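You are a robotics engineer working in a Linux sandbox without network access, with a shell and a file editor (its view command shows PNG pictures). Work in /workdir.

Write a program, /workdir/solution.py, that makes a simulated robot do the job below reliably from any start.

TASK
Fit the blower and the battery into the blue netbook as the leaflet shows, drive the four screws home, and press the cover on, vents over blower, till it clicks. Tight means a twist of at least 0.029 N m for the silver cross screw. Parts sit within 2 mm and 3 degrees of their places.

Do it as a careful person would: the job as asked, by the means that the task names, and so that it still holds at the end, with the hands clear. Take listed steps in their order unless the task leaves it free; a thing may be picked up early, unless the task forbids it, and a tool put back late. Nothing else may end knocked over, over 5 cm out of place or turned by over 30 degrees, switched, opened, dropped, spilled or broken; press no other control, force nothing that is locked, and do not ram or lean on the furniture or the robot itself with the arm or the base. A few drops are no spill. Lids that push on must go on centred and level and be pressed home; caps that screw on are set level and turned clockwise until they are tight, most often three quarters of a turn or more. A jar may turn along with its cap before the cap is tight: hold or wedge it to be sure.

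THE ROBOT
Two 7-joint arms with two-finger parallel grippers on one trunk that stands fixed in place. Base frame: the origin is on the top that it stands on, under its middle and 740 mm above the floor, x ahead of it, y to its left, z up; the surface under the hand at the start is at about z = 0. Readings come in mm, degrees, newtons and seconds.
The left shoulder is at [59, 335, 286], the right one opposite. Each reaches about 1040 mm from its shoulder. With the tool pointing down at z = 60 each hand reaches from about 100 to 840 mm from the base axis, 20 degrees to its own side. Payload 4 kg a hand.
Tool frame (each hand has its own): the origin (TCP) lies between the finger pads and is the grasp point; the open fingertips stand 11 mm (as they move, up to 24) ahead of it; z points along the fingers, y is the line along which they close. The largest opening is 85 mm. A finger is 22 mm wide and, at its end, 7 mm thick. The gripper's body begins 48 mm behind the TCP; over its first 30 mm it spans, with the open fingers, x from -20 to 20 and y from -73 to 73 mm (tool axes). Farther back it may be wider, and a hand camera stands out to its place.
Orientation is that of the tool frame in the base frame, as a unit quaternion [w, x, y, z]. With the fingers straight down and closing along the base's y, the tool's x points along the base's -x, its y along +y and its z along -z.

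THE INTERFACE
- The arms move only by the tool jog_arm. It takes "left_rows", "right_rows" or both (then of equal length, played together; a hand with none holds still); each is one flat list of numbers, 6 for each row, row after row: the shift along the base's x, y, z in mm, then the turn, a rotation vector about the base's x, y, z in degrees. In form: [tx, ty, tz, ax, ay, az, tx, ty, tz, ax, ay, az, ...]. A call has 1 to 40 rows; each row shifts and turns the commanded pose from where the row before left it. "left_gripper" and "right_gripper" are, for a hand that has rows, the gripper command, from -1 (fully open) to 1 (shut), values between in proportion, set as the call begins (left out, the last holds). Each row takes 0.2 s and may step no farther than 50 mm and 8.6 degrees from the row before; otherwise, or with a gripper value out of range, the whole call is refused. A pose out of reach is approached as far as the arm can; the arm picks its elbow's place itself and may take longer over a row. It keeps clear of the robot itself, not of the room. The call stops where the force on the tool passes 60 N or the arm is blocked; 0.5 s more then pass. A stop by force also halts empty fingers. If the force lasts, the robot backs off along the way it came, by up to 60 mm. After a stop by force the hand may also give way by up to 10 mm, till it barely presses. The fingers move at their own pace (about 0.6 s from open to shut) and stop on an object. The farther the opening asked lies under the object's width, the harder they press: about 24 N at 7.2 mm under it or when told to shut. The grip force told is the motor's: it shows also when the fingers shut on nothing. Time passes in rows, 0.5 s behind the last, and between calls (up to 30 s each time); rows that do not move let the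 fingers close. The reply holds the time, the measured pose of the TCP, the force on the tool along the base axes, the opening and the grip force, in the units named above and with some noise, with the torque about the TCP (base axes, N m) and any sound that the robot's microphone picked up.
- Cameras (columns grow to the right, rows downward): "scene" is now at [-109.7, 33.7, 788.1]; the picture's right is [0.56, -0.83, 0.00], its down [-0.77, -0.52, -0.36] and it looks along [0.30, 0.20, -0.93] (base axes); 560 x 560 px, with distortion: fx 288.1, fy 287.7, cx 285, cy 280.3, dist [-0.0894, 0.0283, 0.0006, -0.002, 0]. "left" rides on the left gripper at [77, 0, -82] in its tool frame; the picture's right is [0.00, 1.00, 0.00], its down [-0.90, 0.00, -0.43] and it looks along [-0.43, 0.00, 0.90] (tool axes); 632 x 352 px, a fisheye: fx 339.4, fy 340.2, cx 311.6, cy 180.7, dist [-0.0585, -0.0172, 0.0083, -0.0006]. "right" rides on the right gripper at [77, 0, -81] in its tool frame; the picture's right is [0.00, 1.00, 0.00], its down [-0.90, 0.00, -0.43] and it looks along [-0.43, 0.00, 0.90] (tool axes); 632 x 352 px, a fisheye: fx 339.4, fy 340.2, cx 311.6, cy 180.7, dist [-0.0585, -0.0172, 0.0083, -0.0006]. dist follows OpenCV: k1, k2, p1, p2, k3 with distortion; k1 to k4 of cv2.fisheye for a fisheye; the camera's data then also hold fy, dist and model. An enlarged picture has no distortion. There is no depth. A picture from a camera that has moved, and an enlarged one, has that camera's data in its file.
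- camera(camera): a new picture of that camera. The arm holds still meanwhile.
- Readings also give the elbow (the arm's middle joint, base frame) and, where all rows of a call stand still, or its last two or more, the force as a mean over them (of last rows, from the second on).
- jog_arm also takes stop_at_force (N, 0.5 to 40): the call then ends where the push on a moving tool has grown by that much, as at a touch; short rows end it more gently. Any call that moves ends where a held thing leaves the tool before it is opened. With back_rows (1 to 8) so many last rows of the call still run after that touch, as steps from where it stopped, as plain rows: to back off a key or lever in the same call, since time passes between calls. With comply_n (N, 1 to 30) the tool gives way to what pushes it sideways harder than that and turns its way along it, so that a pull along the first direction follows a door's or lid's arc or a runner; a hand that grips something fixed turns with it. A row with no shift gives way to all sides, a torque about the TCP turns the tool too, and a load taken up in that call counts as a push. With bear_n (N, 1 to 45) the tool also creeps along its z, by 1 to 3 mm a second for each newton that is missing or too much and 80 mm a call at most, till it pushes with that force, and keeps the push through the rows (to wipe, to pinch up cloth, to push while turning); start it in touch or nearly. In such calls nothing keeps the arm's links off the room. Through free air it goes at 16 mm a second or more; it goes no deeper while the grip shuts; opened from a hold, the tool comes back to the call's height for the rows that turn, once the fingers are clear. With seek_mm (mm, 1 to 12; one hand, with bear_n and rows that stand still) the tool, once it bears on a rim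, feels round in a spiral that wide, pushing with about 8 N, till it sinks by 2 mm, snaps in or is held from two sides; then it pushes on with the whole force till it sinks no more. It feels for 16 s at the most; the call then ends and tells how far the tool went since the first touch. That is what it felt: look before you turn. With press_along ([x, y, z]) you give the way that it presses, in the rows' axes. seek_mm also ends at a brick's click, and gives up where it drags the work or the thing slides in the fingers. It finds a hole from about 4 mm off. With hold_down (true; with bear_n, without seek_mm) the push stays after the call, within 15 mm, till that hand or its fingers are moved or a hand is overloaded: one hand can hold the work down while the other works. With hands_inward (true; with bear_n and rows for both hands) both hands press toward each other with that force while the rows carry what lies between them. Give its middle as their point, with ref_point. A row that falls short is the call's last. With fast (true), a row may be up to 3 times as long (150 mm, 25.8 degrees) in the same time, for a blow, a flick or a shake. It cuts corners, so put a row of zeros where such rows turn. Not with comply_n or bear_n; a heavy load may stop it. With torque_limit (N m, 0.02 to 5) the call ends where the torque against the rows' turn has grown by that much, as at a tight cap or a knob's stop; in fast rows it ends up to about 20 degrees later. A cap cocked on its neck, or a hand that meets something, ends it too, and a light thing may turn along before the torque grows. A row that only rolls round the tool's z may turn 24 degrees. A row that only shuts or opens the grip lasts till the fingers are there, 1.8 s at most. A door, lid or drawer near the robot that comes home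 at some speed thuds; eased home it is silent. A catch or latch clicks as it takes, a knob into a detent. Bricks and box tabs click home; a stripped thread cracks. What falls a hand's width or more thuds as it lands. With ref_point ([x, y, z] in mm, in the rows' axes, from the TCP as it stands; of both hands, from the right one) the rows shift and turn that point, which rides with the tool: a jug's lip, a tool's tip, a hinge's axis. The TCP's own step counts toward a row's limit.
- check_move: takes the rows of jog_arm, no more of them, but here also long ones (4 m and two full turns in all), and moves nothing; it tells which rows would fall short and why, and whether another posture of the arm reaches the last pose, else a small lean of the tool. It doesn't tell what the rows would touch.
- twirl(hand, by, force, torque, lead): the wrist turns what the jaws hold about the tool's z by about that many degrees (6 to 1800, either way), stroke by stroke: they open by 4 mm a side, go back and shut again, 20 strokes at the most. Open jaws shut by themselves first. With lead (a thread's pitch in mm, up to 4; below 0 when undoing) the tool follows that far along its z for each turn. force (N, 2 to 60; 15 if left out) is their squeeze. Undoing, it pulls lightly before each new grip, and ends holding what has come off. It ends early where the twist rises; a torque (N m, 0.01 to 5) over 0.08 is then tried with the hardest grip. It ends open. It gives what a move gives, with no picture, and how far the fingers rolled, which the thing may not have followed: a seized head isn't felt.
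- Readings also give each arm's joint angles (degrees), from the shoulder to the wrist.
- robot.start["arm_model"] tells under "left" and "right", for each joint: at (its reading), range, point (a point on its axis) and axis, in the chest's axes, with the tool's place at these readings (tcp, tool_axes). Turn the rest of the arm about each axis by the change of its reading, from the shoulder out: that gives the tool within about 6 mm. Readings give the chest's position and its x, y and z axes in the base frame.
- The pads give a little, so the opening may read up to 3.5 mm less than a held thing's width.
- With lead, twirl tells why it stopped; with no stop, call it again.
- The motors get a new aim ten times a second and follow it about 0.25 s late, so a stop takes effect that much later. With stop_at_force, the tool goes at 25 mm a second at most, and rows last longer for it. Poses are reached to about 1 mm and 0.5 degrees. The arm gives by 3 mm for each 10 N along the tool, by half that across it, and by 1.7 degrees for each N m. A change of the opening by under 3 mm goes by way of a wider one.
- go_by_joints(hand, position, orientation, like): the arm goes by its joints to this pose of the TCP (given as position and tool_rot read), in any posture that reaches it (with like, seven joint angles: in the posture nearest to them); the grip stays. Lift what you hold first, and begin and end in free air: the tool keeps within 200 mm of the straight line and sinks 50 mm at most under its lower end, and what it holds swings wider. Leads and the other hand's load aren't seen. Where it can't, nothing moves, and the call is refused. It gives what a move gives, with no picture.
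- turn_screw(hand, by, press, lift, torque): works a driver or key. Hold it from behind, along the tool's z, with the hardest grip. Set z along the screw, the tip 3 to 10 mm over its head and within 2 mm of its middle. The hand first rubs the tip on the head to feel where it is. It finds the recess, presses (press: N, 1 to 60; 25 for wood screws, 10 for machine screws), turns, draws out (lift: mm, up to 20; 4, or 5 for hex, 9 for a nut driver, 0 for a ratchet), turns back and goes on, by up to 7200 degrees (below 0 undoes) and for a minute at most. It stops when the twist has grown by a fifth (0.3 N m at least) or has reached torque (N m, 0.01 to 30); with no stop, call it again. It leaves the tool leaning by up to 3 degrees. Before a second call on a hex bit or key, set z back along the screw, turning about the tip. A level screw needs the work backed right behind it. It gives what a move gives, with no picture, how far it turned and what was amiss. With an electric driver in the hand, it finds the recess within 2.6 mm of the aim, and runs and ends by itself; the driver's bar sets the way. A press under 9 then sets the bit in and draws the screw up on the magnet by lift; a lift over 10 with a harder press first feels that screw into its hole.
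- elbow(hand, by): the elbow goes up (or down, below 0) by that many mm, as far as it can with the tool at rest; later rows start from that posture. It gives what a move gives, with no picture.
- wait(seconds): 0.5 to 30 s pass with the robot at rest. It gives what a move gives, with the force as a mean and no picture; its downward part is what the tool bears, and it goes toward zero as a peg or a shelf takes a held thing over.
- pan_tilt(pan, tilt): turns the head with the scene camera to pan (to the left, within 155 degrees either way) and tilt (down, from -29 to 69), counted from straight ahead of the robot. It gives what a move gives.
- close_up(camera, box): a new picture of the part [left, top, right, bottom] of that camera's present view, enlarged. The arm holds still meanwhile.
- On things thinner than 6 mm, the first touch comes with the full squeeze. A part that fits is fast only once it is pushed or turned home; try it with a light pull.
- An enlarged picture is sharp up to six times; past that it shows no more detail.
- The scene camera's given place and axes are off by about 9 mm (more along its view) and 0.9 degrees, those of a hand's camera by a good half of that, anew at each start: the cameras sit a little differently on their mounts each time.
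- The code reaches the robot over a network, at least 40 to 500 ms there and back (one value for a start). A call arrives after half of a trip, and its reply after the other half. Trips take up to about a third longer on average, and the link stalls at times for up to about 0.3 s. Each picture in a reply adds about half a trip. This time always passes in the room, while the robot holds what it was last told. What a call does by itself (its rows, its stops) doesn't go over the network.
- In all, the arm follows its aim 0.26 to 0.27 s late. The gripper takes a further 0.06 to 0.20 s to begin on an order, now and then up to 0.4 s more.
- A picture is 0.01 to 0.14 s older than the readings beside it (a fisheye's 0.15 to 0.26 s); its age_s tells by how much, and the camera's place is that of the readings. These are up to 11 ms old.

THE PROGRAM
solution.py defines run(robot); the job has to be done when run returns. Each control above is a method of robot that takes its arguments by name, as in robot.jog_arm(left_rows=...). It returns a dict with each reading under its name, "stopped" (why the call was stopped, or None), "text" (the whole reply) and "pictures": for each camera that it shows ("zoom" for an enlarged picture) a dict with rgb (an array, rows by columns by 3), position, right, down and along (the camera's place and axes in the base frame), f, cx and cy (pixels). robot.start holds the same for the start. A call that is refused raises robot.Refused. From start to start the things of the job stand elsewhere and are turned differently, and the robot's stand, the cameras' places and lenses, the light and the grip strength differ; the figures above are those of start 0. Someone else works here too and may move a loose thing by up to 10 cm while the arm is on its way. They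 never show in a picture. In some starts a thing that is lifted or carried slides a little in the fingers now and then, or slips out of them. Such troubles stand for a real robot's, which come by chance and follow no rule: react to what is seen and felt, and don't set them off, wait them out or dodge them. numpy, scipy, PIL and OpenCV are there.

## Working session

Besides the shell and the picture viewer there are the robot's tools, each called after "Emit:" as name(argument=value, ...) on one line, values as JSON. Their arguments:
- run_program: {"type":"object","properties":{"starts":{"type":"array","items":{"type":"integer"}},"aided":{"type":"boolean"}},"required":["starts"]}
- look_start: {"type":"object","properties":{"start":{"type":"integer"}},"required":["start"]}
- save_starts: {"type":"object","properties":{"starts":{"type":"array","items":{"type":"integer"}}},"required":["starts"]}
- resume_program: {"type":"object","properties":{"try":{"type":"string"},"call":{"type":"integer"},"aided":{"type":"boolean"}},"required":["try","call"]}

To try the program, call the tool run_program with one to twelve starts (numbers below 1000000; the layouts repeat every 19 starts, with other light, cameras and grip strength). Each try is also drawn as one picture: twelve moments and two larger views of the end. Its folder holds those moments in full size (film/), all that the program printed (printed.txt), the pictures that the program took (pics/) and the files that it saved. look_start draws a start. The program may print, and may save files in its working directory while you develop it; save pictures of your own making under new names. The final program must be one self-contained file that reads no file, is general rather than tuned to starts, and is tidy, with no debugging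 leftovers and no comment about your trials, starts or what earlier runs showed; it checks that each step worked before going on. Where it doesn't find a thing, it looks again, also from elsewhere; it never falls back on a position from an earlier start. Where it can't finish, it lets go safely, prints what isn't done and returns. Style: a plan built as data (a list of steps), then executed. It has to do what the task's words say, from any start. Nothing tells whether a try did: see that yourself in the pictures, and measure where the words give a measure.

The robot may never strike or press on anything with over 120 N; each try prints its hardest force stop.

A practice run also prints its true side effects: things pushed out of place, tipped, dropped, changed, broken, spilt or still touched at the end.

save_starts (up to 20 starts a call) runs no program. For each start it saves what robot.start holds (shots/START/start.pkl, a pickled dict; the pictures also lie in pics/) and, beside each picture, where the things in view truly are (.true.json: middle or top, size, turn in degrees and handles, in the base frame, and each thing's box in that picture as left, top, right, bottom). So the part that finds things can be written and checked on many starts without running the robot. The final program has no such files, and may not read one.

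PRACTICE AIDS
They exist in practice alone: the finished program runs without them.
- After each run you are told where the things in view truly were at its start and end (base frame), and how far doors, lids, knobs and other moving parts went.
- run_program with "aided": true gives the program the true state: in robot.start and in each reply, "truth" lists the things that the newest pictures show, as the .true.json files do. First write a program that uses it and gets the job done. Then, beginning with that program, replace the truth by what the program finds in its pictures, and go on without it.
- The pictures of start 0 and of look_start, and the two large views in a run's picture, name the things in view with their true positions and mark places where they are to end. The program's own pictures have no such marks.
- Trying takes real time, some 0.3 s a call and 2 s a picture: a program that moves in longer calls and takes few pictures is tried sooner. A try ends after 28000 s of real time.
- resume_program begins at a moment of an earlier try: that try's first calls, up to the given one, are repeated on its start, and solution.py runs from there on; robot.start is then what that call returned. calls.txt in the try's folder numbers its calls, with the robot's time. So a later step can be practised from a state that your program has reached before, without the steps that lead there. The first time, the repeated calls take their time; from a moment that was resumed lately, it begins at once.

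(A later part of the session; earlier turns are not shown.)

```bash
cd /workdir; cat src/g_things.py src/h_bench.py
```

```text
# ---------------------------------------------------------------- the things of the job, and how they are held

SEATS = {"blower": flat(-85, 43.7, 10), "battery": flat(0, -50, 10), "cover": flat(0, 0, 19)}
MAT_SPANS = (-165, 165), (-115, 115), (-1, 2)
FLOOR, TAB_TOP = 10.0, 18.2
SCREW_SET, HEAD_SET, HEAD_HOME, RECESS = 15.0, 27.0, 22.0, 3.0
FLATS, EDGES, DRIVER_REST = 21.2, 22.85, 6.0

# Where the upright screw and screwdriver are in the axes of the lying ones.
SCREW_LAID, DRIVER_LAID = frame((-5.8, 0, 1.55), (0, 75, 0)), frame((-64, 0, 10.6), (0, 90, 0))


def hold(point, yaw, lean, width, by_corner=False):
    """The tool's pose in a thing's axes: fingertips no lower than `point`, leaning about the closing line."""
    along = np.clip(lean, -9.5, 9.5) * by_corner
    lift = (11 - abs(along)) * np.sin(np.radians(abs(lean)))
    return flat(*point, yaw) @ DOWN @ frame((0, 0, -lift), (0, lean, 0)) @ frame((along, 0, -fingertips(width)))


class Holds(namedtuple("Holds", "cost width poses spare turned", defaults=(False, None))):
    """Tool poses that grip a thing across the same width and come to the same.

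    `spare` ones only serve to shift it. `turned` is the shape in which it is then put down, and the tool's pose in that.
    """

    def serve(self, shifting):
        return self.spare or not self.turned if shifting else not self.spare


def holds_from_above(point, yaw, width, leans, most=-1, by_corner=False, cost=0):
    """Holds from both sides and at several leans. Those that lean more than `most` are spare."""
    return [Holds(cost + 0.4 * abs(lean), width, [hold(point, yaw + way, lean, width, by_corner)], abs(lean) > most)
            for lean in leans for way in (0, 180)]


def holds_all_round(height, lean, width, aside=0.0):
    return [hold((0, 0, height), yaw, lean, width, True) @ flat(aside) for yaw in range(0, 360, 15)]


def cramped_holds(along, roll, aside):
    """Holds on the lying screwdriver from one side, drawn back so that the lower finger clears the table."""
    axis = flat(z=DRIVER_LAID[2, 3])
    moved = axis @ frame(turn=(roll, 0, 0)) @ flat(0, aside, 0.3 * abs(roll)) @ inverse(axis)
    return [holds._replace(poses=[moved @ holds.poses[0]])
            for holds in holds_from_above((along, 0, 1), 0, FLATS, (0,), cost=15 + 0.2 * abs(roll))]


def righting_hold(cost, width, pose, upright, laid):
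    """A slanting hold on a lying thing, with which it can be stood up."""
    return Holds(cost, width, [pose], turned=(upright, inverse(laid) @ pose))


def finger_points(opening, inward=0.0):
    """Points on the ends of both fingers, in tool axes. The fingers are about to shut by `inward`."""
    across = np.linspace(-11, 11, 12)
    zones = [(across, (0, 2, 4, 6.5), (0,)), ((-11, 11), (0, 2.5, 5, 7.5), range(2, 17, 2)), (across, (9, 12), (14,)),
             (across * (1.14 if inward > 2 else 1), np.linspace(0, -inward, 4), (0,))]
    return np.vstack([corners(along, np.outer((-1, 1), np.add(opening / 2, outward)).ravel(), np.subtract(fingertips(opening), back))
                      for along, outward, back in zones])


def blade(yaw, lean, roll, opening):
    """A tool pose with the middle of one finger's lowest edge at the origin. The roll raises the other finger."""
    tool = flat(yaw=yaw) @ DOWN @ frame(turn=(roll, 0, 0)) @ frame(turn=(0, lean, 0))
    ends = apply(tool, corners((0, -11, 11), np.multiply((-1, 1), opening / 2 + 3.5), (fingertips(opening),)))
    return flat(*-ends[ends[:, 2].round(2).argmin()]) @ tool


# Tool poses, each with its cost, that push a thing along x. They are aimed at the point `at` in the thing's axes.
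Pushers = namedtuple("Pushers", "at opening poses costs")


def screw_pushers(at):
    """The corner of one finger, which gets into narrow places."""
    options = corners(range(0, 360, 90), (0, 20, -20, 45, -45), (15, -15), (0, 2, -2, 4, -4))
    return Pushers(at, 70, np.array([flat(0, aside) @ blade(*turns, 70) for *turns, aside in options]),
                   np.abs(options) @ (0, 0.05, 0, 1.5))


class Shape:
    """A way in which a thing rests. `bodies` are the spans of boxes that fill it.

    To take it, the fingers open `room` wider than it and lift it by `rise`.
    """

    def __init__(self, model, bodies, holds=(), room=14.0, rise=30.0, fallen=False, pushers=None):
        self.model, self.bodies, self.holds = model, bodies, sorted(holds, key=lambda holds: holds.cost)
        self.room, self.rise, self.fallen, self.pushers = room, rise, fallen, pushers

    def blocks(self, pose):
        return [box(pose, *spans) for spans in self.bodies]

    def balls(self, pose):
        """Balls that fill the shape at this pose."""
        balls = []
        for block in self.blocks(pose):
            radius = block.half.min()
            stations = [np.linspace(radius - half, half - radius, int((half - radius) / 11) + 2 - (half == radius))
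                        for half in block.half]
            balls += [(*centre, radius) for centre in apply(block.pose, corners(*stations))]
        return np.array(balls)


SCREW_STANDS = Shape(
    SCREW, [((-3.5, 3.5), (-3.5, 3.5), (0, 12))],
    [Holds(0.4 * abs(lean), 7, holds_all_round(6, lean, 7)) for lean in range(-30, 31, 10)],
    room=8, rise=25, pushers=screw_pushers((0, 0, 0)))

SCREW_LIES = Shape(
    LYING_SCREW, [((-0.5, 6.5), (-3.5, 3.5), (0, 7)), ((-6, 0), (-2, 2), (0.3, 4.3))],
    [*[righting_hold(abs(lean - 55), 7, hold((2.3 + 0.35 * (55 - lean), 0, 0.3), 0, lean, 7, True), SCREW_STANDS, SCREW_LAID)
       for lean in (55, 52, 58, 49)],
     *holds_from_above((3, 0, 0.3), 0, 7, (0, -25, 25, -45, 45), by_corner=True),
     *holds_from_above((0.5, 0, 0.3), 90, 12.4, (0, -25, 25, -45, 45), by_corner=True, cost=5),
     *[holds for way in (-1, 1) for holds in
       holds_from_above((3 + 8.5 * way, 0, 0.3), 0, 7, (0,), cost=3)
       + holds_from_above((1.5, 0, 0.3), 25 * way, 7, (0,), cost=4)
       + holds_from_above((0.5, 8.5 * way, 0.3), 90, 12.4, (0,), cost=8)]],
    room=8, rise=25, fallen=True, pushers=screw_pushers((3, 0, 0)))

SCREW_ON_ITS_HEAD = Shape(
    SCREW, SCREW_STANDS.bodies,
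    [Holds(2 * height, width, holds_all_round(height, 0, width, 7.5), True, (SCREW_LIES, hold((3, 0, 0.3), 180, 55, 7, True)))
     for height, width in ((0.6, 7), (6.5, 5))],
    room=8, rise=25, fallen=True, pushers=SCREW_STANDS.pushers)

DRIVER_HOLD = hold((0, 0, 81.6), 0, 0, 21)
DRIVER_STANDS = Shape(
    DRIVER, [((-8, 8), (-8, 8), (34, 128)), ((-3, 3), (-3, 3), (0, 34))],
    [Holds(0, FLATS, holds_all_round(81.6, 0, 21))], rise=58)

DRIVER_LIES = Shape(
    LYING_DRIVER, [((-31, 67), (-10, 10), (0, 20)), ((-64, -31), (-3, 3), (7, 13))],
    [*[righting_hold(0.3 * abs(lean - 48), FLATS, hold((16, 0, 1), 0, lean, FLATS), DRIVER_STANDS, DRIVER_LAID)
       for lean in (58, 48, 38, 25, 12, 0)],
     *holds_from_above((16, 0, 1), 0, FLATS, range(-30, 31, 15)),
     *[holds for way in corners((16, 45), (-20, -10, 0, 10, 20), (-3.5, 3.5)) for holds in cramped_holds(*way)]],
    room=10, rise=58, fallen=True,
    pushers=Pushers((25, 0, 0), 0, np.array([hold((0, 0, 0), yaw, 0, 0) for yaw in range(0, 360, 15)]), 0))


class Thing:
    """A thing on the table. `base` is the height that it is first looked for at, `home` where it was first taken from.

    `weight` is in newtons. A screw is `sure` once it has been seen from close by.
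    """

    def __init__(self, name, shape, base=0.0, weight=0.0):
        self.name, self.shape, self.base, self.weight = name, shape, base, weight
        self.pose = self.seat = self.home = None
        self.sure, self.pushes = False, 0

    @property
    def model(self):
        return self.shape.model

    @property
    def middle(self):
        return apply(self.pose, (0, 0, self.model.level))

    @property
    def body(self):
        return self.shape.blocks(self.pose)[0]


def things_of_the_job():
    leans = range(-40, 41, 10)
    return [
        Thing("netbook", Shape(NETBOOK, [((-141, 141), (-96, 96), (0, 27))])),
        Thing("blower", Shape(BLOWER, [((-36, 36), (-28, 28), (0, 9))],
                              holds_from_above((0, 19, 2.5), 90, 49, range(-40, 41, 8), 16)
                              + holds_from_above((0, 0.2, 2.5), 0, 55.5, range(-16, 17, 8)))),
        Thing("battery", Shape(BATTERY, [((-114, 114), (-26, 40), (0, 10))],
                               holds_from_above((0, 0, 1), 0, 52, leans, 20)
                               + [holds for u in (-28, 28) for holds in holds_from_above((u, 0, 1), 0, 52, (0, -20, 20), cost=8)]),
              base=12, weight=2),
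        Thing("cover", Shape(COVER, [((-140, 140), (-95, 95), (0, 14))],
                             [holds for v in STRIPS for holds in holds_from_above((0, v, 6.8), 0, 10, leans, 20)]),
              base=16, weight=1),
        Thing("screwdriver's foot", Shape(FOOT, [((-30, 30), (-30, 30), (0, 6)), ((-11, 11), (-11, 11), (0, 39))])),
        Thing("screwdriver", DRIVER_STANDS, weight=0.6)]


# ---------------------------------------------------------------- knowing where things are

WORK_LOW, WORK_HIGH = (-60, -620), (540, 950)
TILE = 65


class Bench:
    """The robot at its table, and what it knows of the things there.

    `screws` are the loose ones; `heights` has the head's height for each hole with a screw in it.
    `leads` are searches, each with its place, that may turn up a missing screw.
    """

    def __init__(self, robot):
        self.link, self.hands = Link(robot), {}
        self.room = {"table": [box(flat(), (-2000, 2000), (-2000, 2000), (-100, 0))], "trunk": TRUNK}
        for side in ("right", "left"):
            self.hands[side] = Hand(self.link, side, self.hands, self.room)
        self.head = Head(self.link, "scene", self.hands)
        self.things = things_of_the_job()
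        self.netbook, self.blower, self.battery, self.cover, self.foot, self.driver = self.things
        self.screws, self.heights, self.leads, self.no_screws, self.numbers = [], {}, [], [], itertools.count(1)
        self.overview, self.viewpoints = [], [(0, 0), (30, 20), (-30, -15)] * 3
        self.hand, self.looked = None, False
        self.driver_stowed, self.driver_yaw = True, 0.0

    def note(self, thing, pose, seat=None):
        """Remember where a thing is. `seat` is its pose in the netbook, once it is fitted there."""
        if thing is self.netbook:
            pose = flat(*pose[:2, 3], 0, yaw_of(pose))
        if thing.name in self.room and apart(thing.pose, pose) > 20:
            self.vacate(thing)
        thing.pose, thing.seat = pose, seat
        self.room[thing.name] = thing.shape.blocks(pose)
        if thing is self.foot and self.driver_stowed:
            self.note(self.driver, flat(*pose[:2, 3], DRIVER_REST, self.driver_yaw))
        if thing is self.netbook:
            for part in self.things:
                if part.seat is not None:
                    self.note(part, pose @ part.seat, part.seat)

    def vacate(self, thing):
        """The thing has left its place. The stand that it may have lain on is still there."""
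        if thing.base and thing.home is None:
            self.terrain.add(thing.body.corners())
        del self.room[thing.name]

    @property
    def terrain(self):
        return self.room["clutter"][0]

    def resting_things(self):
        return [thing for thing in self.things + self.screws if thing.name in self.room]

    def known_boxes(self):
        """Boxes round the things that are known, without the screws but with the netbook's mat."""
        return [box(self.netbook.pose, *MAT_SPANS)] + [
            block for thing in self.things for block in self.room.get(thing.name, ())]

    def relief(self, points, without=()):
        """The height of what lies at these places."""
        local = apply(inverse(self.netbook.pose), points)[..., :2]
        tops = MAT_SPANS[2][1] * np.all(np.abs(local) < (MAT_SPANS[0][1], MAT_SPANS[1][1]), -1)
        for thing in self.resting_things():
            if thing not in without:
                own = apply(inverse(thing.pose), points)
                tops = np.maximum(tops, thing.model.heights(own) + (points - own)[..., 2])
        for index, hole in enumerate(HOLES):
            tops = np.where(length(local - hole) < 3, self.heights.get(index, SCREW_SET), tops)
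        return tops

    def hole(self, index, height):
        """The middle of a standoff; once the battery is in, midway between that and the middle of its tab."""
        middle = apply(self.netbook.pose, (*HOLES[index], 0))
        if self.battery.seat is not None:
            middle = (middle + apply(self.battery.pose, (*TABS[index], 0))) / 2
        return flat(*middle[:2], height)

    # -- the two arms

    def park(self):
        """Both arms out of the way. One may have to wait for the other."""
        for hand in self.hands.values():
            with contextlib.suppress(Trouble):
                hand.park()
        for hand in self.hands.values():
            hand.park()

    def parked(self):
        return all(hand.parked for hand in self.hands.values())

    def other(self, hand):
        return next(other for other in self.hands.values() if other is not hand)

    def use(self, hand):
        """Let this hand work, with the other one parked."""
        if len(self.other(hand).load):
            raise OutOfReach("the hand that holds something can't get there")
        self.other(hand).park()
        self.hand = hand
        if not hand.calibrated:
            self.calibrate(hand)

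    def face(self, point, distance, slant=0):
        """Bring the working hand's camera to face the point, or else the other hand's."""
        try:
            self.use(self.hand)
            self.hand.face(point, distance, slant)
        except OutOfReach:
            self.use(self.other(self.hand))
            self.hand.face(point, distance, slant)

    def calibrate(self, hand):
        """Learn how the hand's camera sits on its mount, from views of the netbook with the wrist rolled."""
        for _ in range(3):
            views, way = [], -1 if hand.posture[6] < 0 else 1
            for distance, slant, roll in ((200, 20, 120), (290, 0, 40), (190, 25, -40), (230, -15, -120)):
                hand.face(self.netbook.middle, distance, slant, roll=way * roll)
                if not views:
                    self.spot(self.netbook, [hand.look(self.netbook.middle, 290)], 130)
                views.append(self.hide_parts(hand.look(self.netbook.middle, 190)))
            middle = self.netbook.middle[:2]
            fits = [search(NETBOOK, [view], middle - 30, middle + 30, 0) for view in views]
            seen = [fit.pose if fit else self.netbook.pose for fit in fits]
            fit = measure(NETBOOK, views, self.netbook.pose, 6, (10, 10, 1, 0, 0, 5), mount=hand.mount, seen=seen)
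            if fit.score > 0.7:
                hand.calibrated = True
                return self.note(self.netbook, fit.pose)
            hand.mount[:] = 0
        raise Trouble(f"the {hand.side} camera's pictures of the netbook don't agree")

    def calibrate_head(self):
        """Correct the head camera so that it sees the netbook where a hand has measured it."""
        views = [view for view in self.overview if view.mount is self.head.mount]
        seen = search(NETBOOK, views, self.netbook.middle[:2] - 40, self.netbook.middle[:2] + 40, 0)
        if seen:
            self.head.mount[:3] += (self.netbook.pose - seen.pose)[:3, 3] @ self.head.carrier[:3, :3]
            measure(NETBOOK, views, self.netbook.pose, 6, np.zeros(6), mount=self.head.mount)

    # -- seeing the whole table

    def survey(self):
        """Pictures of the whole table: from the head, and from each hand where its arm hides the table.

        Each survey is taken from a little elsewhere than the last.
        """
        pan, slant = self.viewpoints.pop(0)
        self.park()
        self.head.face(pan, 69)
        views = [self.head.look((330, y, 0), 400) for y in (0, -620, 620)]
        self.overview = balanced(views + [self.head.look((x, y, 0), 150) for y in range(-560, 841, 280) for x in (85, 365)])
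        if "walls" not in self.room:
            self.room.update(surroundings(self.overview, []))
        left_wall = self.room["walls"][1].corners()[:, 1].min()
        for side, y in (("left", np.clip(left_wall - 330, 300, 620)), ("right", -460)):
            hand = self.hands[side]
            hand.face((170, y, 0), 450, slant, yaws=(-15, 0, 15, 165, 180, 195))
            self.overview += balanced(hand.look((130, y + dy, 0), radius) for dy, radius in ((0, 330), (-150, 160), (130, 160)))
            hand.park()

    def find_things(self):
        """Find the loose things and all obstacles in the survey's pictures."""
        for thing in self.things:
            if thing.seat is None and thing.shape is not DRIVER_STANDS and (thing.pose is None or thing.name in self.room):
                fit = self.seek(thing, self.overview, WORK_LOW, WORK_HIGH, thing.base)
                if fit and (thing.pose is None or apart(fit.pose, thing.pose) > 8):
                    self.note(thing, flat(*fit.pose[:2, 3], thing.base, yaw_of(fit.pose)))
        self.room.update(surroundings(self.overview, self.known_boxes()))
        for view in self.overview:
            if any(hand.calibrated and view.mount is hand.mount for hand in self.hands.values()):
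                self.terrain.carve(view)
        for right, left in itertools.pairwise(np.linspace(WORK_LOW[1], WORK_HIGH[1], 5)):
            self.note_specks(self.overview, (WORK_LOW[0], right), (WORK_HIGH[0], left))

    def look_round(self):
        for hand in self.hands.values():
            with contextlib.suppress(Trouble):
                hand.lift(70)
        self.survey()
        fit = search(NETBOOK, self.overview, WORK_LOW, WORK_HIGH, 0)
        if fit is None:
            raise Trouble("the netbook is not in sight")
        self.note(self.netbook, fit.pose)
        self.use(self.hands["right"])
        self.calibrate_head()
        self.find_things()
        for thing in self.things:
            if thing.pose is None:
                self.locate(self.foot if thing is self.driver else thing)
        self.looked = True

    # -- seeing one thing

    def seek(self, thing, views, low, high, base):
        if thing is self.driver:
            return fallen_driver(views, low, high, self.relief(apply(thing.pose, rect(0, 50, -3, 3) @ np.eye(2, 3)), [thing]).max())
        return search(thing.model, views, low, high, base)

    def spot(self, thing, views, margin):
        """Note the thing's pose if the views show it within `margin` of where it was, be it higher or lower."""
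        middle, fits = thing.pose[:2, 3], []
        for base in [thing.pose[2, 3]] + [0, 10, 20] * (thing.name in SEATS):
            if not any(fit.score > 0.75 for fit in fits):
                fits += filter(None, [self.seek(thing, views, middle - margin, middle + margin, base)])
        if fits:
            self.note(thing, max(fits, key=lambda fit: fit.score).pose, thing.seat)
        return bool(fits)

    def hide_parts(self, view):
        """Mark where the view shows things that lie in the netbook."""
        for part in (self.blower, self.battery):
            if part.name in self.room and self.netbook.body.distance(part.pose[:3, 3]) < 0:
                view.hide(part.body.corners())
        return view

    def track_netbook(self, view):
        """Refine the netbook's pose from a picture of a part of it. False if it isn't where it was."""
        fit = measure(NETBOOK, [self.hide_parts(view)], self.netbook.pose, 2, (0.7, 0.7, 0, 0, 0, 0.2))
        if fit.score > 0.6:
            self.note(self.netbook, fit.pose)
        return fit.score > 0.6

    def view_of(self, thing, margin, slant=0):
        """A picture from above of the thing and of `margin` round it."""
        radius = thing.model.radius + margin
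        least, slant = (260, slant + 20) if thing is self.foot else (170, slant)
        self.face(thing.middle, np.clip(2 * radius - 50, least, 430), slant)
        view = self.hand.look(thing.middle, radius)
        self.terrain.carve(view)
        return view

    def locate(self, thing):
        """Measure the thing from close by, looking farther afield if need be. Gives the picture.

        With something in the hand the arm stays low, and takes no survey.
        """
        for last_try, slant in ((False, 0), (False, 0), (False, 12), (True, -12)):
            if thing.pose is not None:
                before, view = thing.pose, self.view_of(thing, 25, slant)
                if self.spot(thing, [view], 25):
                    if apart(before, thing.pose) < 20:
                        return view
                    continue
                margin = 240 if thing is self.driver else 130
                if self.spot(thing, [self.view_of(thing, margin, slant)], margin):
                    continue
            if self.viewpoints and not (last_try or len(self.hand.load)):
                self.survey()
                self.find_things()
        raise Trouble(f"the {thing.name} is not in sight")

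    def check_foot(self):
        """Measure the foot and see whether the screwdriver stands in it. Gives the picture."""
        view = self.locate(self.foot)
        neck = apply(self.foot.pose, corners((-3, 0, 3), (-3, 0, 3), range(31, 62, 2)))
        if is_handle(view.sample(neck[None])[0]).mean() < 0.05:
            self.lose_driver(self.foot.pose)
            raise Trouble("the screwdriver is not in its foot")
        return view

    def lose_driver(self, pose):
        self.driver.shape, self.driver_stowed = DRIVER_LIES, False
        self.note(self.driver, flat(*pose[:2, 3]))

    # -- seeing screws

    def note_screw(self, shape, pose):
        """The loose screw at this pose, be it known or new."""
        screw = next((screw for screw in self.screws if apart(screw.pose, pose) < 7), None)
        if screw is None:
            screw = Thing(f"screw {next(self.numbers)}", shape)
            self.screws.append(screw)
        screw.shape = shape
        self.note(screw, pose)
        return screw

    def forget(self, screw):
        self.screws.remove(screw)
        self.room.pop(screw.name, None)

    def dismiss(self, screw):
        """What was taken for a screw is none, or is gone."""
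        self.forget(screw)
        self.no_screws.append(screw.pose)

    def may_be_screw(self, pose):
        taken = self.no_screws + [self.hole(index, 0) for index in self.heights]
        return all(apart(pose, other) > 5 for other in taken)

    def note_specks(self, views, low, high):
        for own in by_camera(views):
            for pose in (flat(*spot) for spot in specks(own, low, high, self.known_boxes())):
                if self.may_be_screw(pose) and all(apart(pose, screw.pose) > 18 for screw in self.screws):
                    self.note_screw(SCREW_STANDS, pose)

    def resting(self, view, pose, level):
        """Where a screw rests that shows at this pose, with its top `level` over that."""
        pixel, bases = view.pixels(apply(pose, (0, 0, level))), np.arange(0, 30, 0.2)
        tops = np.array([view.ground(pixel, base + level) for base in bases])
        best = np.argmin(10 * np.abs(self.relief(tops, self.screws) - bases) + np.abs(bases - pose[2, 3]))
        return flat(*tops[best, :2], bases[best], yaw_of(pose))

    def screws_in(self, view, place, radius):
        """The shapes and poses of the loose screws that the view shows within `radius` of a place."""
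        heads = screw_heads([view], place, radius, place[2], 3 + radius // 4)
        seen = [(SCREW_LIES, pose) for pose in lying_screws(view, place, radius, place[2])]
        seen += [(SCREW_STANDS, head.pose) for head in heads if is_screw(head)]
        seen += [(SCREW_ON_ITS_HEAD, head_down_screw(view, head)) for head in heads]
        found = []
        for shape, pose in seen:
            if pose is not None:
                pose = self.resting(view, pose, shape.model.level)
                if self.may_be_screw(pose) and all(apart(pose, other) > 6 for _, other in found):
                    found.append((shape, pose))
        return found

    def locate_screw(self, screw):
        """Measure a screw from close by, however it rests. Gives the picture."""
        for slant in (0, 15, -10):
            before, view = screw.pose, self.view_of(screw, 18, slant)
            seen = self.screws_in(view, screw.pose[:3, 3], 16)
            if seen:
                screw.shape, pose = min(seen, key=lambda entry: apart(entry[1], screw.pose))
                screw.sure = True
                self.note(screw, pose)
                if slant or abs(pose - before)[2, 3] < 4:
                    return view
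        self.dismiss(screw)
        self.suspect(screw.pose, screw.sure)
        raise Trouble("a screw is not where it was")

    def scan(self, x, y):
        """Look for screws on a stretch of bare table, from a slant, which shows their shanks."""
        self.face(np.array([x, y, 0]), 330, 30)
        views = balanced(self.hand.look((x + dx, y + dy, 0), 85) for dx, dy in corners((-65, 65), (-65, 65)))
        self.note_specks(views, (x - 150, y - 150), (x + 150, y + 150))

    def comb(self, x, y):
        """Look for screws from close by, whatever they lie on."""
        around = corners(*[np.arange(-30, 31, 10)] * 2, (0,)) + (x, y, 0)
        place = np.array([x, y, np.median(self.relief(around, self.screws))])
        self.face(place, 170)
        for shape, pose in self.screws_in(self.hand.look(place, 45), place, 42):
            self.note_screw(shape, pose)

    def suspect(self, pose, sure=True):
        """A screw is missing, perhaps near this pose. If it surely was there, that is the first place to search."""
        middle, *tiles = sorted(corners(*[(-TILE, 0, TILE)] * 2) + pose[:2, 3], key=lambda tile: length(tile - pose[:2, 3]))
        leads = [(self.comb, middle), (self.scan, middle), *[(self.comb, tile) for tile in tiles]]
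        self.leads = leads + self.leads if sure else self.leads + leads[1:2]

    def plan_search(self):
        """Leads for the whole table, for the netbook and for the surroundings of each other thing."""
        self.no_screws, middle = [], self.netbook.middle[:2]
        shift = np.random.default_rng(next(self.numbers)).uniform(-20, 20, 2)
        stretches = sorted(corners((90, 330), middle[1] + np.arange(-700, 300, 240)) + shift,
                           key=lambda spot: length(spot - (100, middle[1] - 280)))
        tiles = [apply(self.netbook.pose, corners(np.arange(-2.5, 3) * TILE, np.arange(-1.5, 2) * TILE, (0,))),
                 *[apply(thing.pose, corners(*[(-TILE / 2, TILE / 2)] * 2, (0,))) for thing in (self.foot, self.cover)],
                 apply(self.battery.home, corners(np.arange(-1.5, 2) * TILE, (-TILE / 2, TILE / 2), (0,)))]
        self.leads = [(self.scan, spot) for spot in stretches] + [(self.comb, tile[:2] + shift) for tile in np.vstack(tiles)]

    def leads_followed(self):
        return not self.leads or len(self.screws) + len(self.heights) >= len(HOLES)

    def follow_leads(self):
        while not self.leads_followed():
            look, (x, y) = self.leads.pop(0)
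            with contextlib.suppress(OutOfReach):
                look(x, y)
```

```bash
cd /workdir; cat dev/r.py; echo ------; cat dev/d.py; echo ------; cat dev/hooks.py; cat runs/055*/printed.txt | tail -40
```

```text
RESUME=('054_start123',5); LIMIT=4
def _exp(f):
    index=0
    pose=f.hole(index,SCREW_SET); f.heights.pop(index); s=f.note_screw(SCREW_STANDS,pose)
    tools=pose@np.array(holds_all_round(6,0,7))
    sts={h:h.stance(tools,15,f.snags(s,tools,15),touching=f.near(s,pose),rise=25) for h in f.hands.values()}
    hand=max(sts,key=lambda h:sts[h].score); st=sts[hand]; say(hand.side,brief(st)); f.use(hand)
    hand.fingers(15); hand.approach(st,25)
    def tr():
        hand.look(s.middle,20); return [(t['centre'],t['yaw']) for t in TRUTH[0] if 'silver' in t['name'] and length(np.array(t['centre'][:2])-pose[:2,3])<20]
    say(tr())
    f.lower_fingers(s,st.pose); hand.fingers(0)
    for k in range(9):
        z=hand.pose[2,3]; r=hand.jog([[0,0,1.5,0,0,0]]*4,stop_at_force=3)
        say('pull',k,round(hand.pose[2,3]-z,1),hand.opening,r[hand.side+'_contact_force'],(r['stopped'] or '')[:20],hand.posture.round(),tr())
        if not r['stopped']: break
        if k:
            hand.fingers(15); hand.settle(st.pose); hand.fingers(0)
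        if k<6:
            r=hand.roll(40,s.pose,torque_limit=0.15); say(r['stopped'],r[hand.side+'_torque'])
        else:
            r=hand.command('twirl',hand=hand.side,by=-360 if k<8 else 360,lead=-0.5,force=15); say('twirl',r['stopped'],r.get('turned'),r['text'].splitlines()[-1][:300])
            if hand.opening>8: hand.fingers(0)
    if r['stopped']: hand.fingers(15)
    hand.lift(20); say(tr())
    raise Halt()
_mp=make_plan
def make_plan(f):
    _mp(f); return [Step('exp',lambda:False,lambda:_exp(f),1)]
------
_mp=make_plan
def make_plan(f):
    plan=_mp(f); seed=int(abs(f.link.now['right_position'][0]*10+f.link.now['left_position'][1]*10)); rng=np.random.default_rng(seed)
    driver=seed%10<2
    def drop():
        if driver:
            f.take_driver(int(rng.integers(4))); k=rng.uniform(0.1,1.1)
            spot=flat(*(f.foot.pose[:2,3]*(1-k)+k*f.hole(int(rng.integers(4)),0)[:2,3]),20)
        else:
            screw=min(f.screws,key=lambda s:apart(s.pose,f.hole(1,0))); f.pick(screw,f.hole(1,SCREW_SET))
            if rng.random()<0.5: uv=np.array(HOLES[rng.integers(1,4)])+rng.normal(size=2)*7; z=6
            else: uv=rng.uniform((-135,-95),(135,10)); z=rng.uniform(10,40)
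            spot=flat(*apply(f.netbook.pose,(*uv,0))[:2],z)
            say('DROP AT',np.round(uv),round(z))
        f.carry(spot); f.hand.fingers(f.hand.opening+9); say('DROP',show(f.held_pose))
        raise Trouble('test drop')
    k=next(i for i,s in enumerate(plan) if ('blower' if driver else 'hole 2') in s.words)
    def late():
        if f.link.now['t']>1650: raise Halt()
        return True
    def act():
        n=len(STATES); TAG[0]=str(n); _pk.dump(snapshot(f),_STATES); _STATES.flush(); STATES[n]=None; say('STEP',n,'drop test')
        try: drop()
        except Trouble as e: say('TROUBLE',repr(e)); raise
    return [Step('late',late,None,1)]+plan[:k]+[Step('drop test',lambda:False,act,99)]+plan[k:]
_leads=Bench.leads_followed
def _lf(self):
    if self.link.now['t']>1700: raise Halt()
    return _leads(self)
Bench.leads_followed=_lf
------

# ======== development hooks ========
import pickle as _pk, time as _time, traceback as _tb, os as _os, sys as _sys
LOG=[]; TAG=['']; TRUTH=[None]; CALLS=[]; WALL={}; FIT=[None]
_T0=_time.time(); _PICS=open('pics.bin','wb')
_look=Camera.look
def _logged(self,point,radius,at_load=False):
    v=_look(self,point,radius,at_load)
    if v is not None:
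        d=dict(rgb=cv2.imencode('.png',v.rgb.astype(np.uint8))[1].tobytes(),f=v.f,centre=v.centre,carrier=v.carrier,aim=v.aim,mount=v.mount.copy(),
               clear=cv2.imencode('.png',v.clear)[1].tobytes(),cam=self.name,t=self.link.now['t'],point=np.array(point,float),radius=radius,
               tag=TAG[0]+':'+'<'.join(_sys._getframe(i).f_code.co_name for i in (2,3,4)),truth=TRUTH[0],call=len(CALLS))
        if self.name!='scene':
            d.update(tool=self.pose,opening=self.opening)
            if FIT[0] and FIT[0].held: d['held']=(FIT[0].held.thing.name,FIT[0].held.grip)
        _pk.dump(d,_PICS); _PICS.flush(); LOG.append(None); v.index=len(LOG)-1
    return v
Camera.look=_logged
_call=Link.call; _SEEN={}; _CALLS=open('calls.bin','wb')
def _called(self,control,**a):
    t=_time.time()
    try: r=_call(self,control,**a)
    except Stuck as e:
        say('   !! REFUSED',control,str(e)[-70:],*([a['hand'],'from',np.round(self.now[a['hand']+'_joint angles']).tolist(),'to',np.round(a['like']).tolist(),np.round(a['position']).tolist()] if control=='go_by_joints' else [])); raise
    w=WALL.setdefault(control,[0,0]); w[0]+=1; w[1]+=_time.time()-t
    if r.get('truth'):
        TRUTH[0]=r['truth']
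        for t in r['truth']:
            seen=_SEEN.setdefault(t['name'],[]); c=np.array(t['centre'])
            if not any(length(c-o)<3 and abs(t.get('tilt',0)-tl)<8 for o,tl in seen):
                if len(CALLS)>45 and not (FIT[0].held and FIT[0].held.thing.name.split()[0] in t['name'] and length(FIT[0].held_pose[:2,3]-c[:2])<25): say('   TRUE',t['name'],t['centre'],t['yaw'],t.get('tilt'),'(first)' if not seen else '')
                seen.append((c,t.get('tilt',0)))
    CALLS.append((control,{k:np.array(v) if isinstance(v,np.ndarray) else v for k,v in a.items()},{k:v for k,v in r.items() if k not in('pictures','truth','arm_model')},TAG[0])); _pk.dump(CALLS[-1],_CALLS); _CALLS.flush(); CALLS[-1]=None
    for l in r['text'].splitlines():
        if any(k in l for k in('heard','leant','left the tool','blocked')): say('   !!',control,l[:150])
    return r
Link.call=_called
_OUT=open('trace.txt','w',buffering=1)
def say(*a): print(f'[{len(CALLS)} p{len(LOG)} t{CALLS and FIT[0].link.now["t"] or 0:.0f}]',*a,file=_OUT)
def show(T): return np.round(np.r_[T[:3,3],yaw_of(T),tilt_of(T)],1).tolist()
def brief(x):
    if isinstance(x,Fit): return f'Fit({show(x.pose)} {x.score:.2f} {x.shown:.2f})'
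    if isinstance(x,Sighting): return f'Head({show(x.pose)[:3]} {x.ring:.2f} {x.cross:.2f})'
    if isinstance(x,Grasp): return f'Grasp({x.hand.side} {show(x.hold@inverse(DOWN))} {x.posture.round().tolist()} {x.score:.0f})'
    if isinstance(x,Driving): return f'Driving({brief(x.stance)} {x.stroke})'
    if isinstance(x,Stance) and x.posture is None: return 'Stance(None)'
    if isinstance(x,Stance): return f'Stance({show(x.pose@inverse(DOWN))} {None if x.posture is None else x.posture.round().tolist()} {x.score:.0f})'
    if isinstance(x,(Thing,)): return x.name
    if isinstance(x,Shape): return str(shape_name(x))
    if isinstance(x,Hand): return x.side
    if isinstance(x,View): return f'p{x.index}'
    if isinstance(x,Model): return [k for k,v in globals().items() if v is x][0]
    if isinstance(x,np.ndarray): return str(show(x)) if x.shape==(4,4) else str(np.round(x,1).tolist())
    if isinstance(x,(list,tuple)): return '['+' '.join(brief(y) for y in x[:6])+']'
    if isinstance(x,(float,np.floating)): return f'{x:.2f}'
    return str(x)
_depth=[0]
def watch(owner,name,args=9,inner=False):
    f=owner[name] if isinstance(owner,dict) else getattr(owner,name)
    def g(*a,**k):
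        quiet=_depth[0]>0; _depth[0]+=not inner
        try: r=f(*a,**k)
        finally: _depth[0]-=not inner
        b=a if isinstance(owner,dict) else a[1:]
        if not quiet: say(' ',name,*[brief(x) for x in b[:args]],'->',brief(r))
        return r
    if isinstance(owner,dict): owner[name]=g
    else: setattr(owner,name,g)
for _n,_k in (('search',2),('fit_lying',2),('measure',2),('screw_heads',0),('specks',0),('fallen_driver',0)): watch(globals(),_n,_k)
for _n,_k in (('best_grasp',1),('driving',2),('free_place',1),('screws_in',3)): watch(Fitter,_n,_k)
for _n,_k in (('feel',2),('take',1),('hold',2),('sits',1),('lower_fingers',2),('make_way',1),('push_out',1)): watch(Fitter,_n,_k,True)
_jog=Hand.jog
def _jogged(self,rows,**o):
    r=_jog(self,rows,**o)
    if 'bear_n' in o or self.side+'_gripper' in o or (o.get('stop_at_force')==4 and r['stopped']):
        h=FIT[0].held
        say('  jog',{k:v for k,v in o.items() if k!='ref_point'},show(FIT[0].held_pose if h else self.pose),'j3,7',self.posture[[2,6]].round().tolist(),'open',self.opening,r[self.side+'_contact_force'],r[self.side+'_torque'],(r['stopped'] or '')[:60])
    return r
Hand.jog=_jogged
_cmd=Hand.command
def _cmded(self,control,**a):
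    r=_cmd(self,control,**a)
    if control=='turn_screw':
        h=FIT[0].held; say('  turn',a['by'],'->',r.get('turned'),r['stopped'],show(FIT[0].held_pose),self.posture.round().tolist(),'open',self.opening)
    return r
Hand.command=_cmded

SHAPES={k:v for k,v in list(globals().items()) if isinstance(v,Shape)}
def shape_name(x): return next((k for k,v in SHAPES.items() if v is x),None)
def snapshot(f):
    return dict(call=len(CALLS),start={k:v for k,v in _START[0].items() if k!='truth'},room={k:[tuple(b) if isinstance(b,Box) else dict(taken=np.packbits(b.taken),tall=np.packbits(b.tall),shape=b.taken.shape) for b in v] for k,v in f.room.items()},
        mounts={k:c.mount.copy() for k,c in {**f.hands,'scene':f.head}.items()},cal={k:h.calibrated for k,h in f.hands.items()},
        things={t.name:(t.pose,t.seat,t.home,shape_name(t.shape)) for t in f.things+f.screws},hand=f.hand and f.hand.side,
        held=f.held and (f.held.thing.name,f.held.grip,len(f.hand.load)),leads=[(l.__name__,p) for l,p in f.leads],heard=f.link.heard,
        plain=_pk.loads(_pk.dumps({k:v for k,v in f.__dict__.items() if isinstance(v,(bool,int,float,set,str)) or k in('heights','no_screws','misses')})))
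_START=[None]
def _unbox(b):
    if not isinstance(b,dict): return Box(*b)
    t=Terrain.__new__(Terrain); un=lambda a:np.unpackbits(a)[:np.prod(b['shape'])].reshape(b['shape'])>0
    t.chart=Chart([],Terrain.LOW,Terrain.HIGH,0,Terrain.SCALE); t.tall=un(b['tall']); t.mark(un(b['taken'])); return t
def restore(robot,S,now=None):
    now=now or robot.start; robot.start=S['start']; f=_Fitter(robot); f.link.now=now
    f.room.clear(); f.room.update({k.replace('foot',"screwdriver's foot") if k=='foot' else k:[_unbox(b) for b in v] for k,v in S['room'].items()})
    for k,c in {**f.hands,'scene':f.head}.items(): c.mount[:]=S['mounts'][k]
    for k,h in f.hands.items(): h.calibrated=S['cal'][k]
    by={t.name:t for t in f.things}; by['foot']=f.foot
    for n,v in S['things'].items():
        if n not in by: by[n]=Thing(n,SCREW_STANDS); f.screws.append(by[n])
        t=by[n]; t.pose,t.seat=v[:2]
        if len(v)>2: t.home=v[2]; t.shape=SHAPES.get(v[3],t.shape)
    for n,p in S.get('screws',()): t=Thing(n,SCREW_STANDS); t.pose=p; f.screws.append(t)
    f.numbers=itertools.count(50); f.hand=f.hands.get(S['hand']); f.__dict__.update(S['plain'])
    if 'leads' not in S: f.heights={}; f.looked=True; del f.__dict__['clicked']
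    f.leads=[(getattr(f,n),p) for n,p in S.get('leads',())]; f.link.heard=S.get('heard','')
    if S['held']:
        f.hold(by[S['held'][0]],S['held'][1])
        if len(S['held'])>2 and not S['held'][2]: f.hand.load=NO_LOAD
    return f
STATES={}
_STATES=open('states.bin','wb')
def _stream(path):
    f=open(path,'rb')
    while f.peek(1): yield _pk.load(f)
_make_plan=make_plan; _run=run; _Fitter=Fitter
RESUME=None; SKIP=(); LIMIT=999
class Halt(BaseException): pass
def make_plan(f):
    FIT[0]=f
    def wrap(step):
        def action():
            n=len(STATES)
            if n>=LIMIT: raise Halt()
            TAG[0]=str(n); _pk.dump(snapshot(f),_STATES); _STATES.flush(); STATES[n]=None; say('STEP',n,step.words,'| screws',[(shape_name(s.shape)[6:8],*show(s.pose)[:3]) for s in f.screws],{k:round(float(v),1) for k,v in f.heights.items()})
            try: return step.action()
            except Exception as e:
                say('TROUBLE' if isinstance(e,Trouble) else 'CRASH',repr(e),'at',' < '.join(x.name for x in _tb.extract_tb(e.__traceback__)[::-1] if x.name not in('g','action')))
                if not isinstance(e,Trouble): say(_tb.format_exc())
                raise
        return step._replace(action=action)
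    return [wrap(s) for s in _make_plan(f) if not any(w in s.words for w in SKIP)]
def run(robot):
    global Fitter
    TRUTH[0]=robot.start.get('truth'); _START[0]=robot.start
    if RESUME:
        _p=f'/workdir/runs/{RESUME[0]}/states'; S=(list(_stream(_p+'.bin')) if _os.path.exists(_p+'.bin') else _pk.load(open(_p+'.pkl','rb')))[RESUME[1]]; _START[0]=S['start']; f=restore(robot,S); Fitter=lambda robot: f
    try: _run(robot)
    except Halt: say('HALT')
    except Exception as e:
        say('CRASH',_tb.format_exc()); print('CRASH',repr(e)[:100])
    finally:
        say('END wall',round(_time.time()-_T0),'cpu',round(_time.process_time()),'MB',__import__('resource').getrusage(0).ru_maxrss//1024,{k:(n,round(t)) for k,(n,t) in WALL.items()})
```

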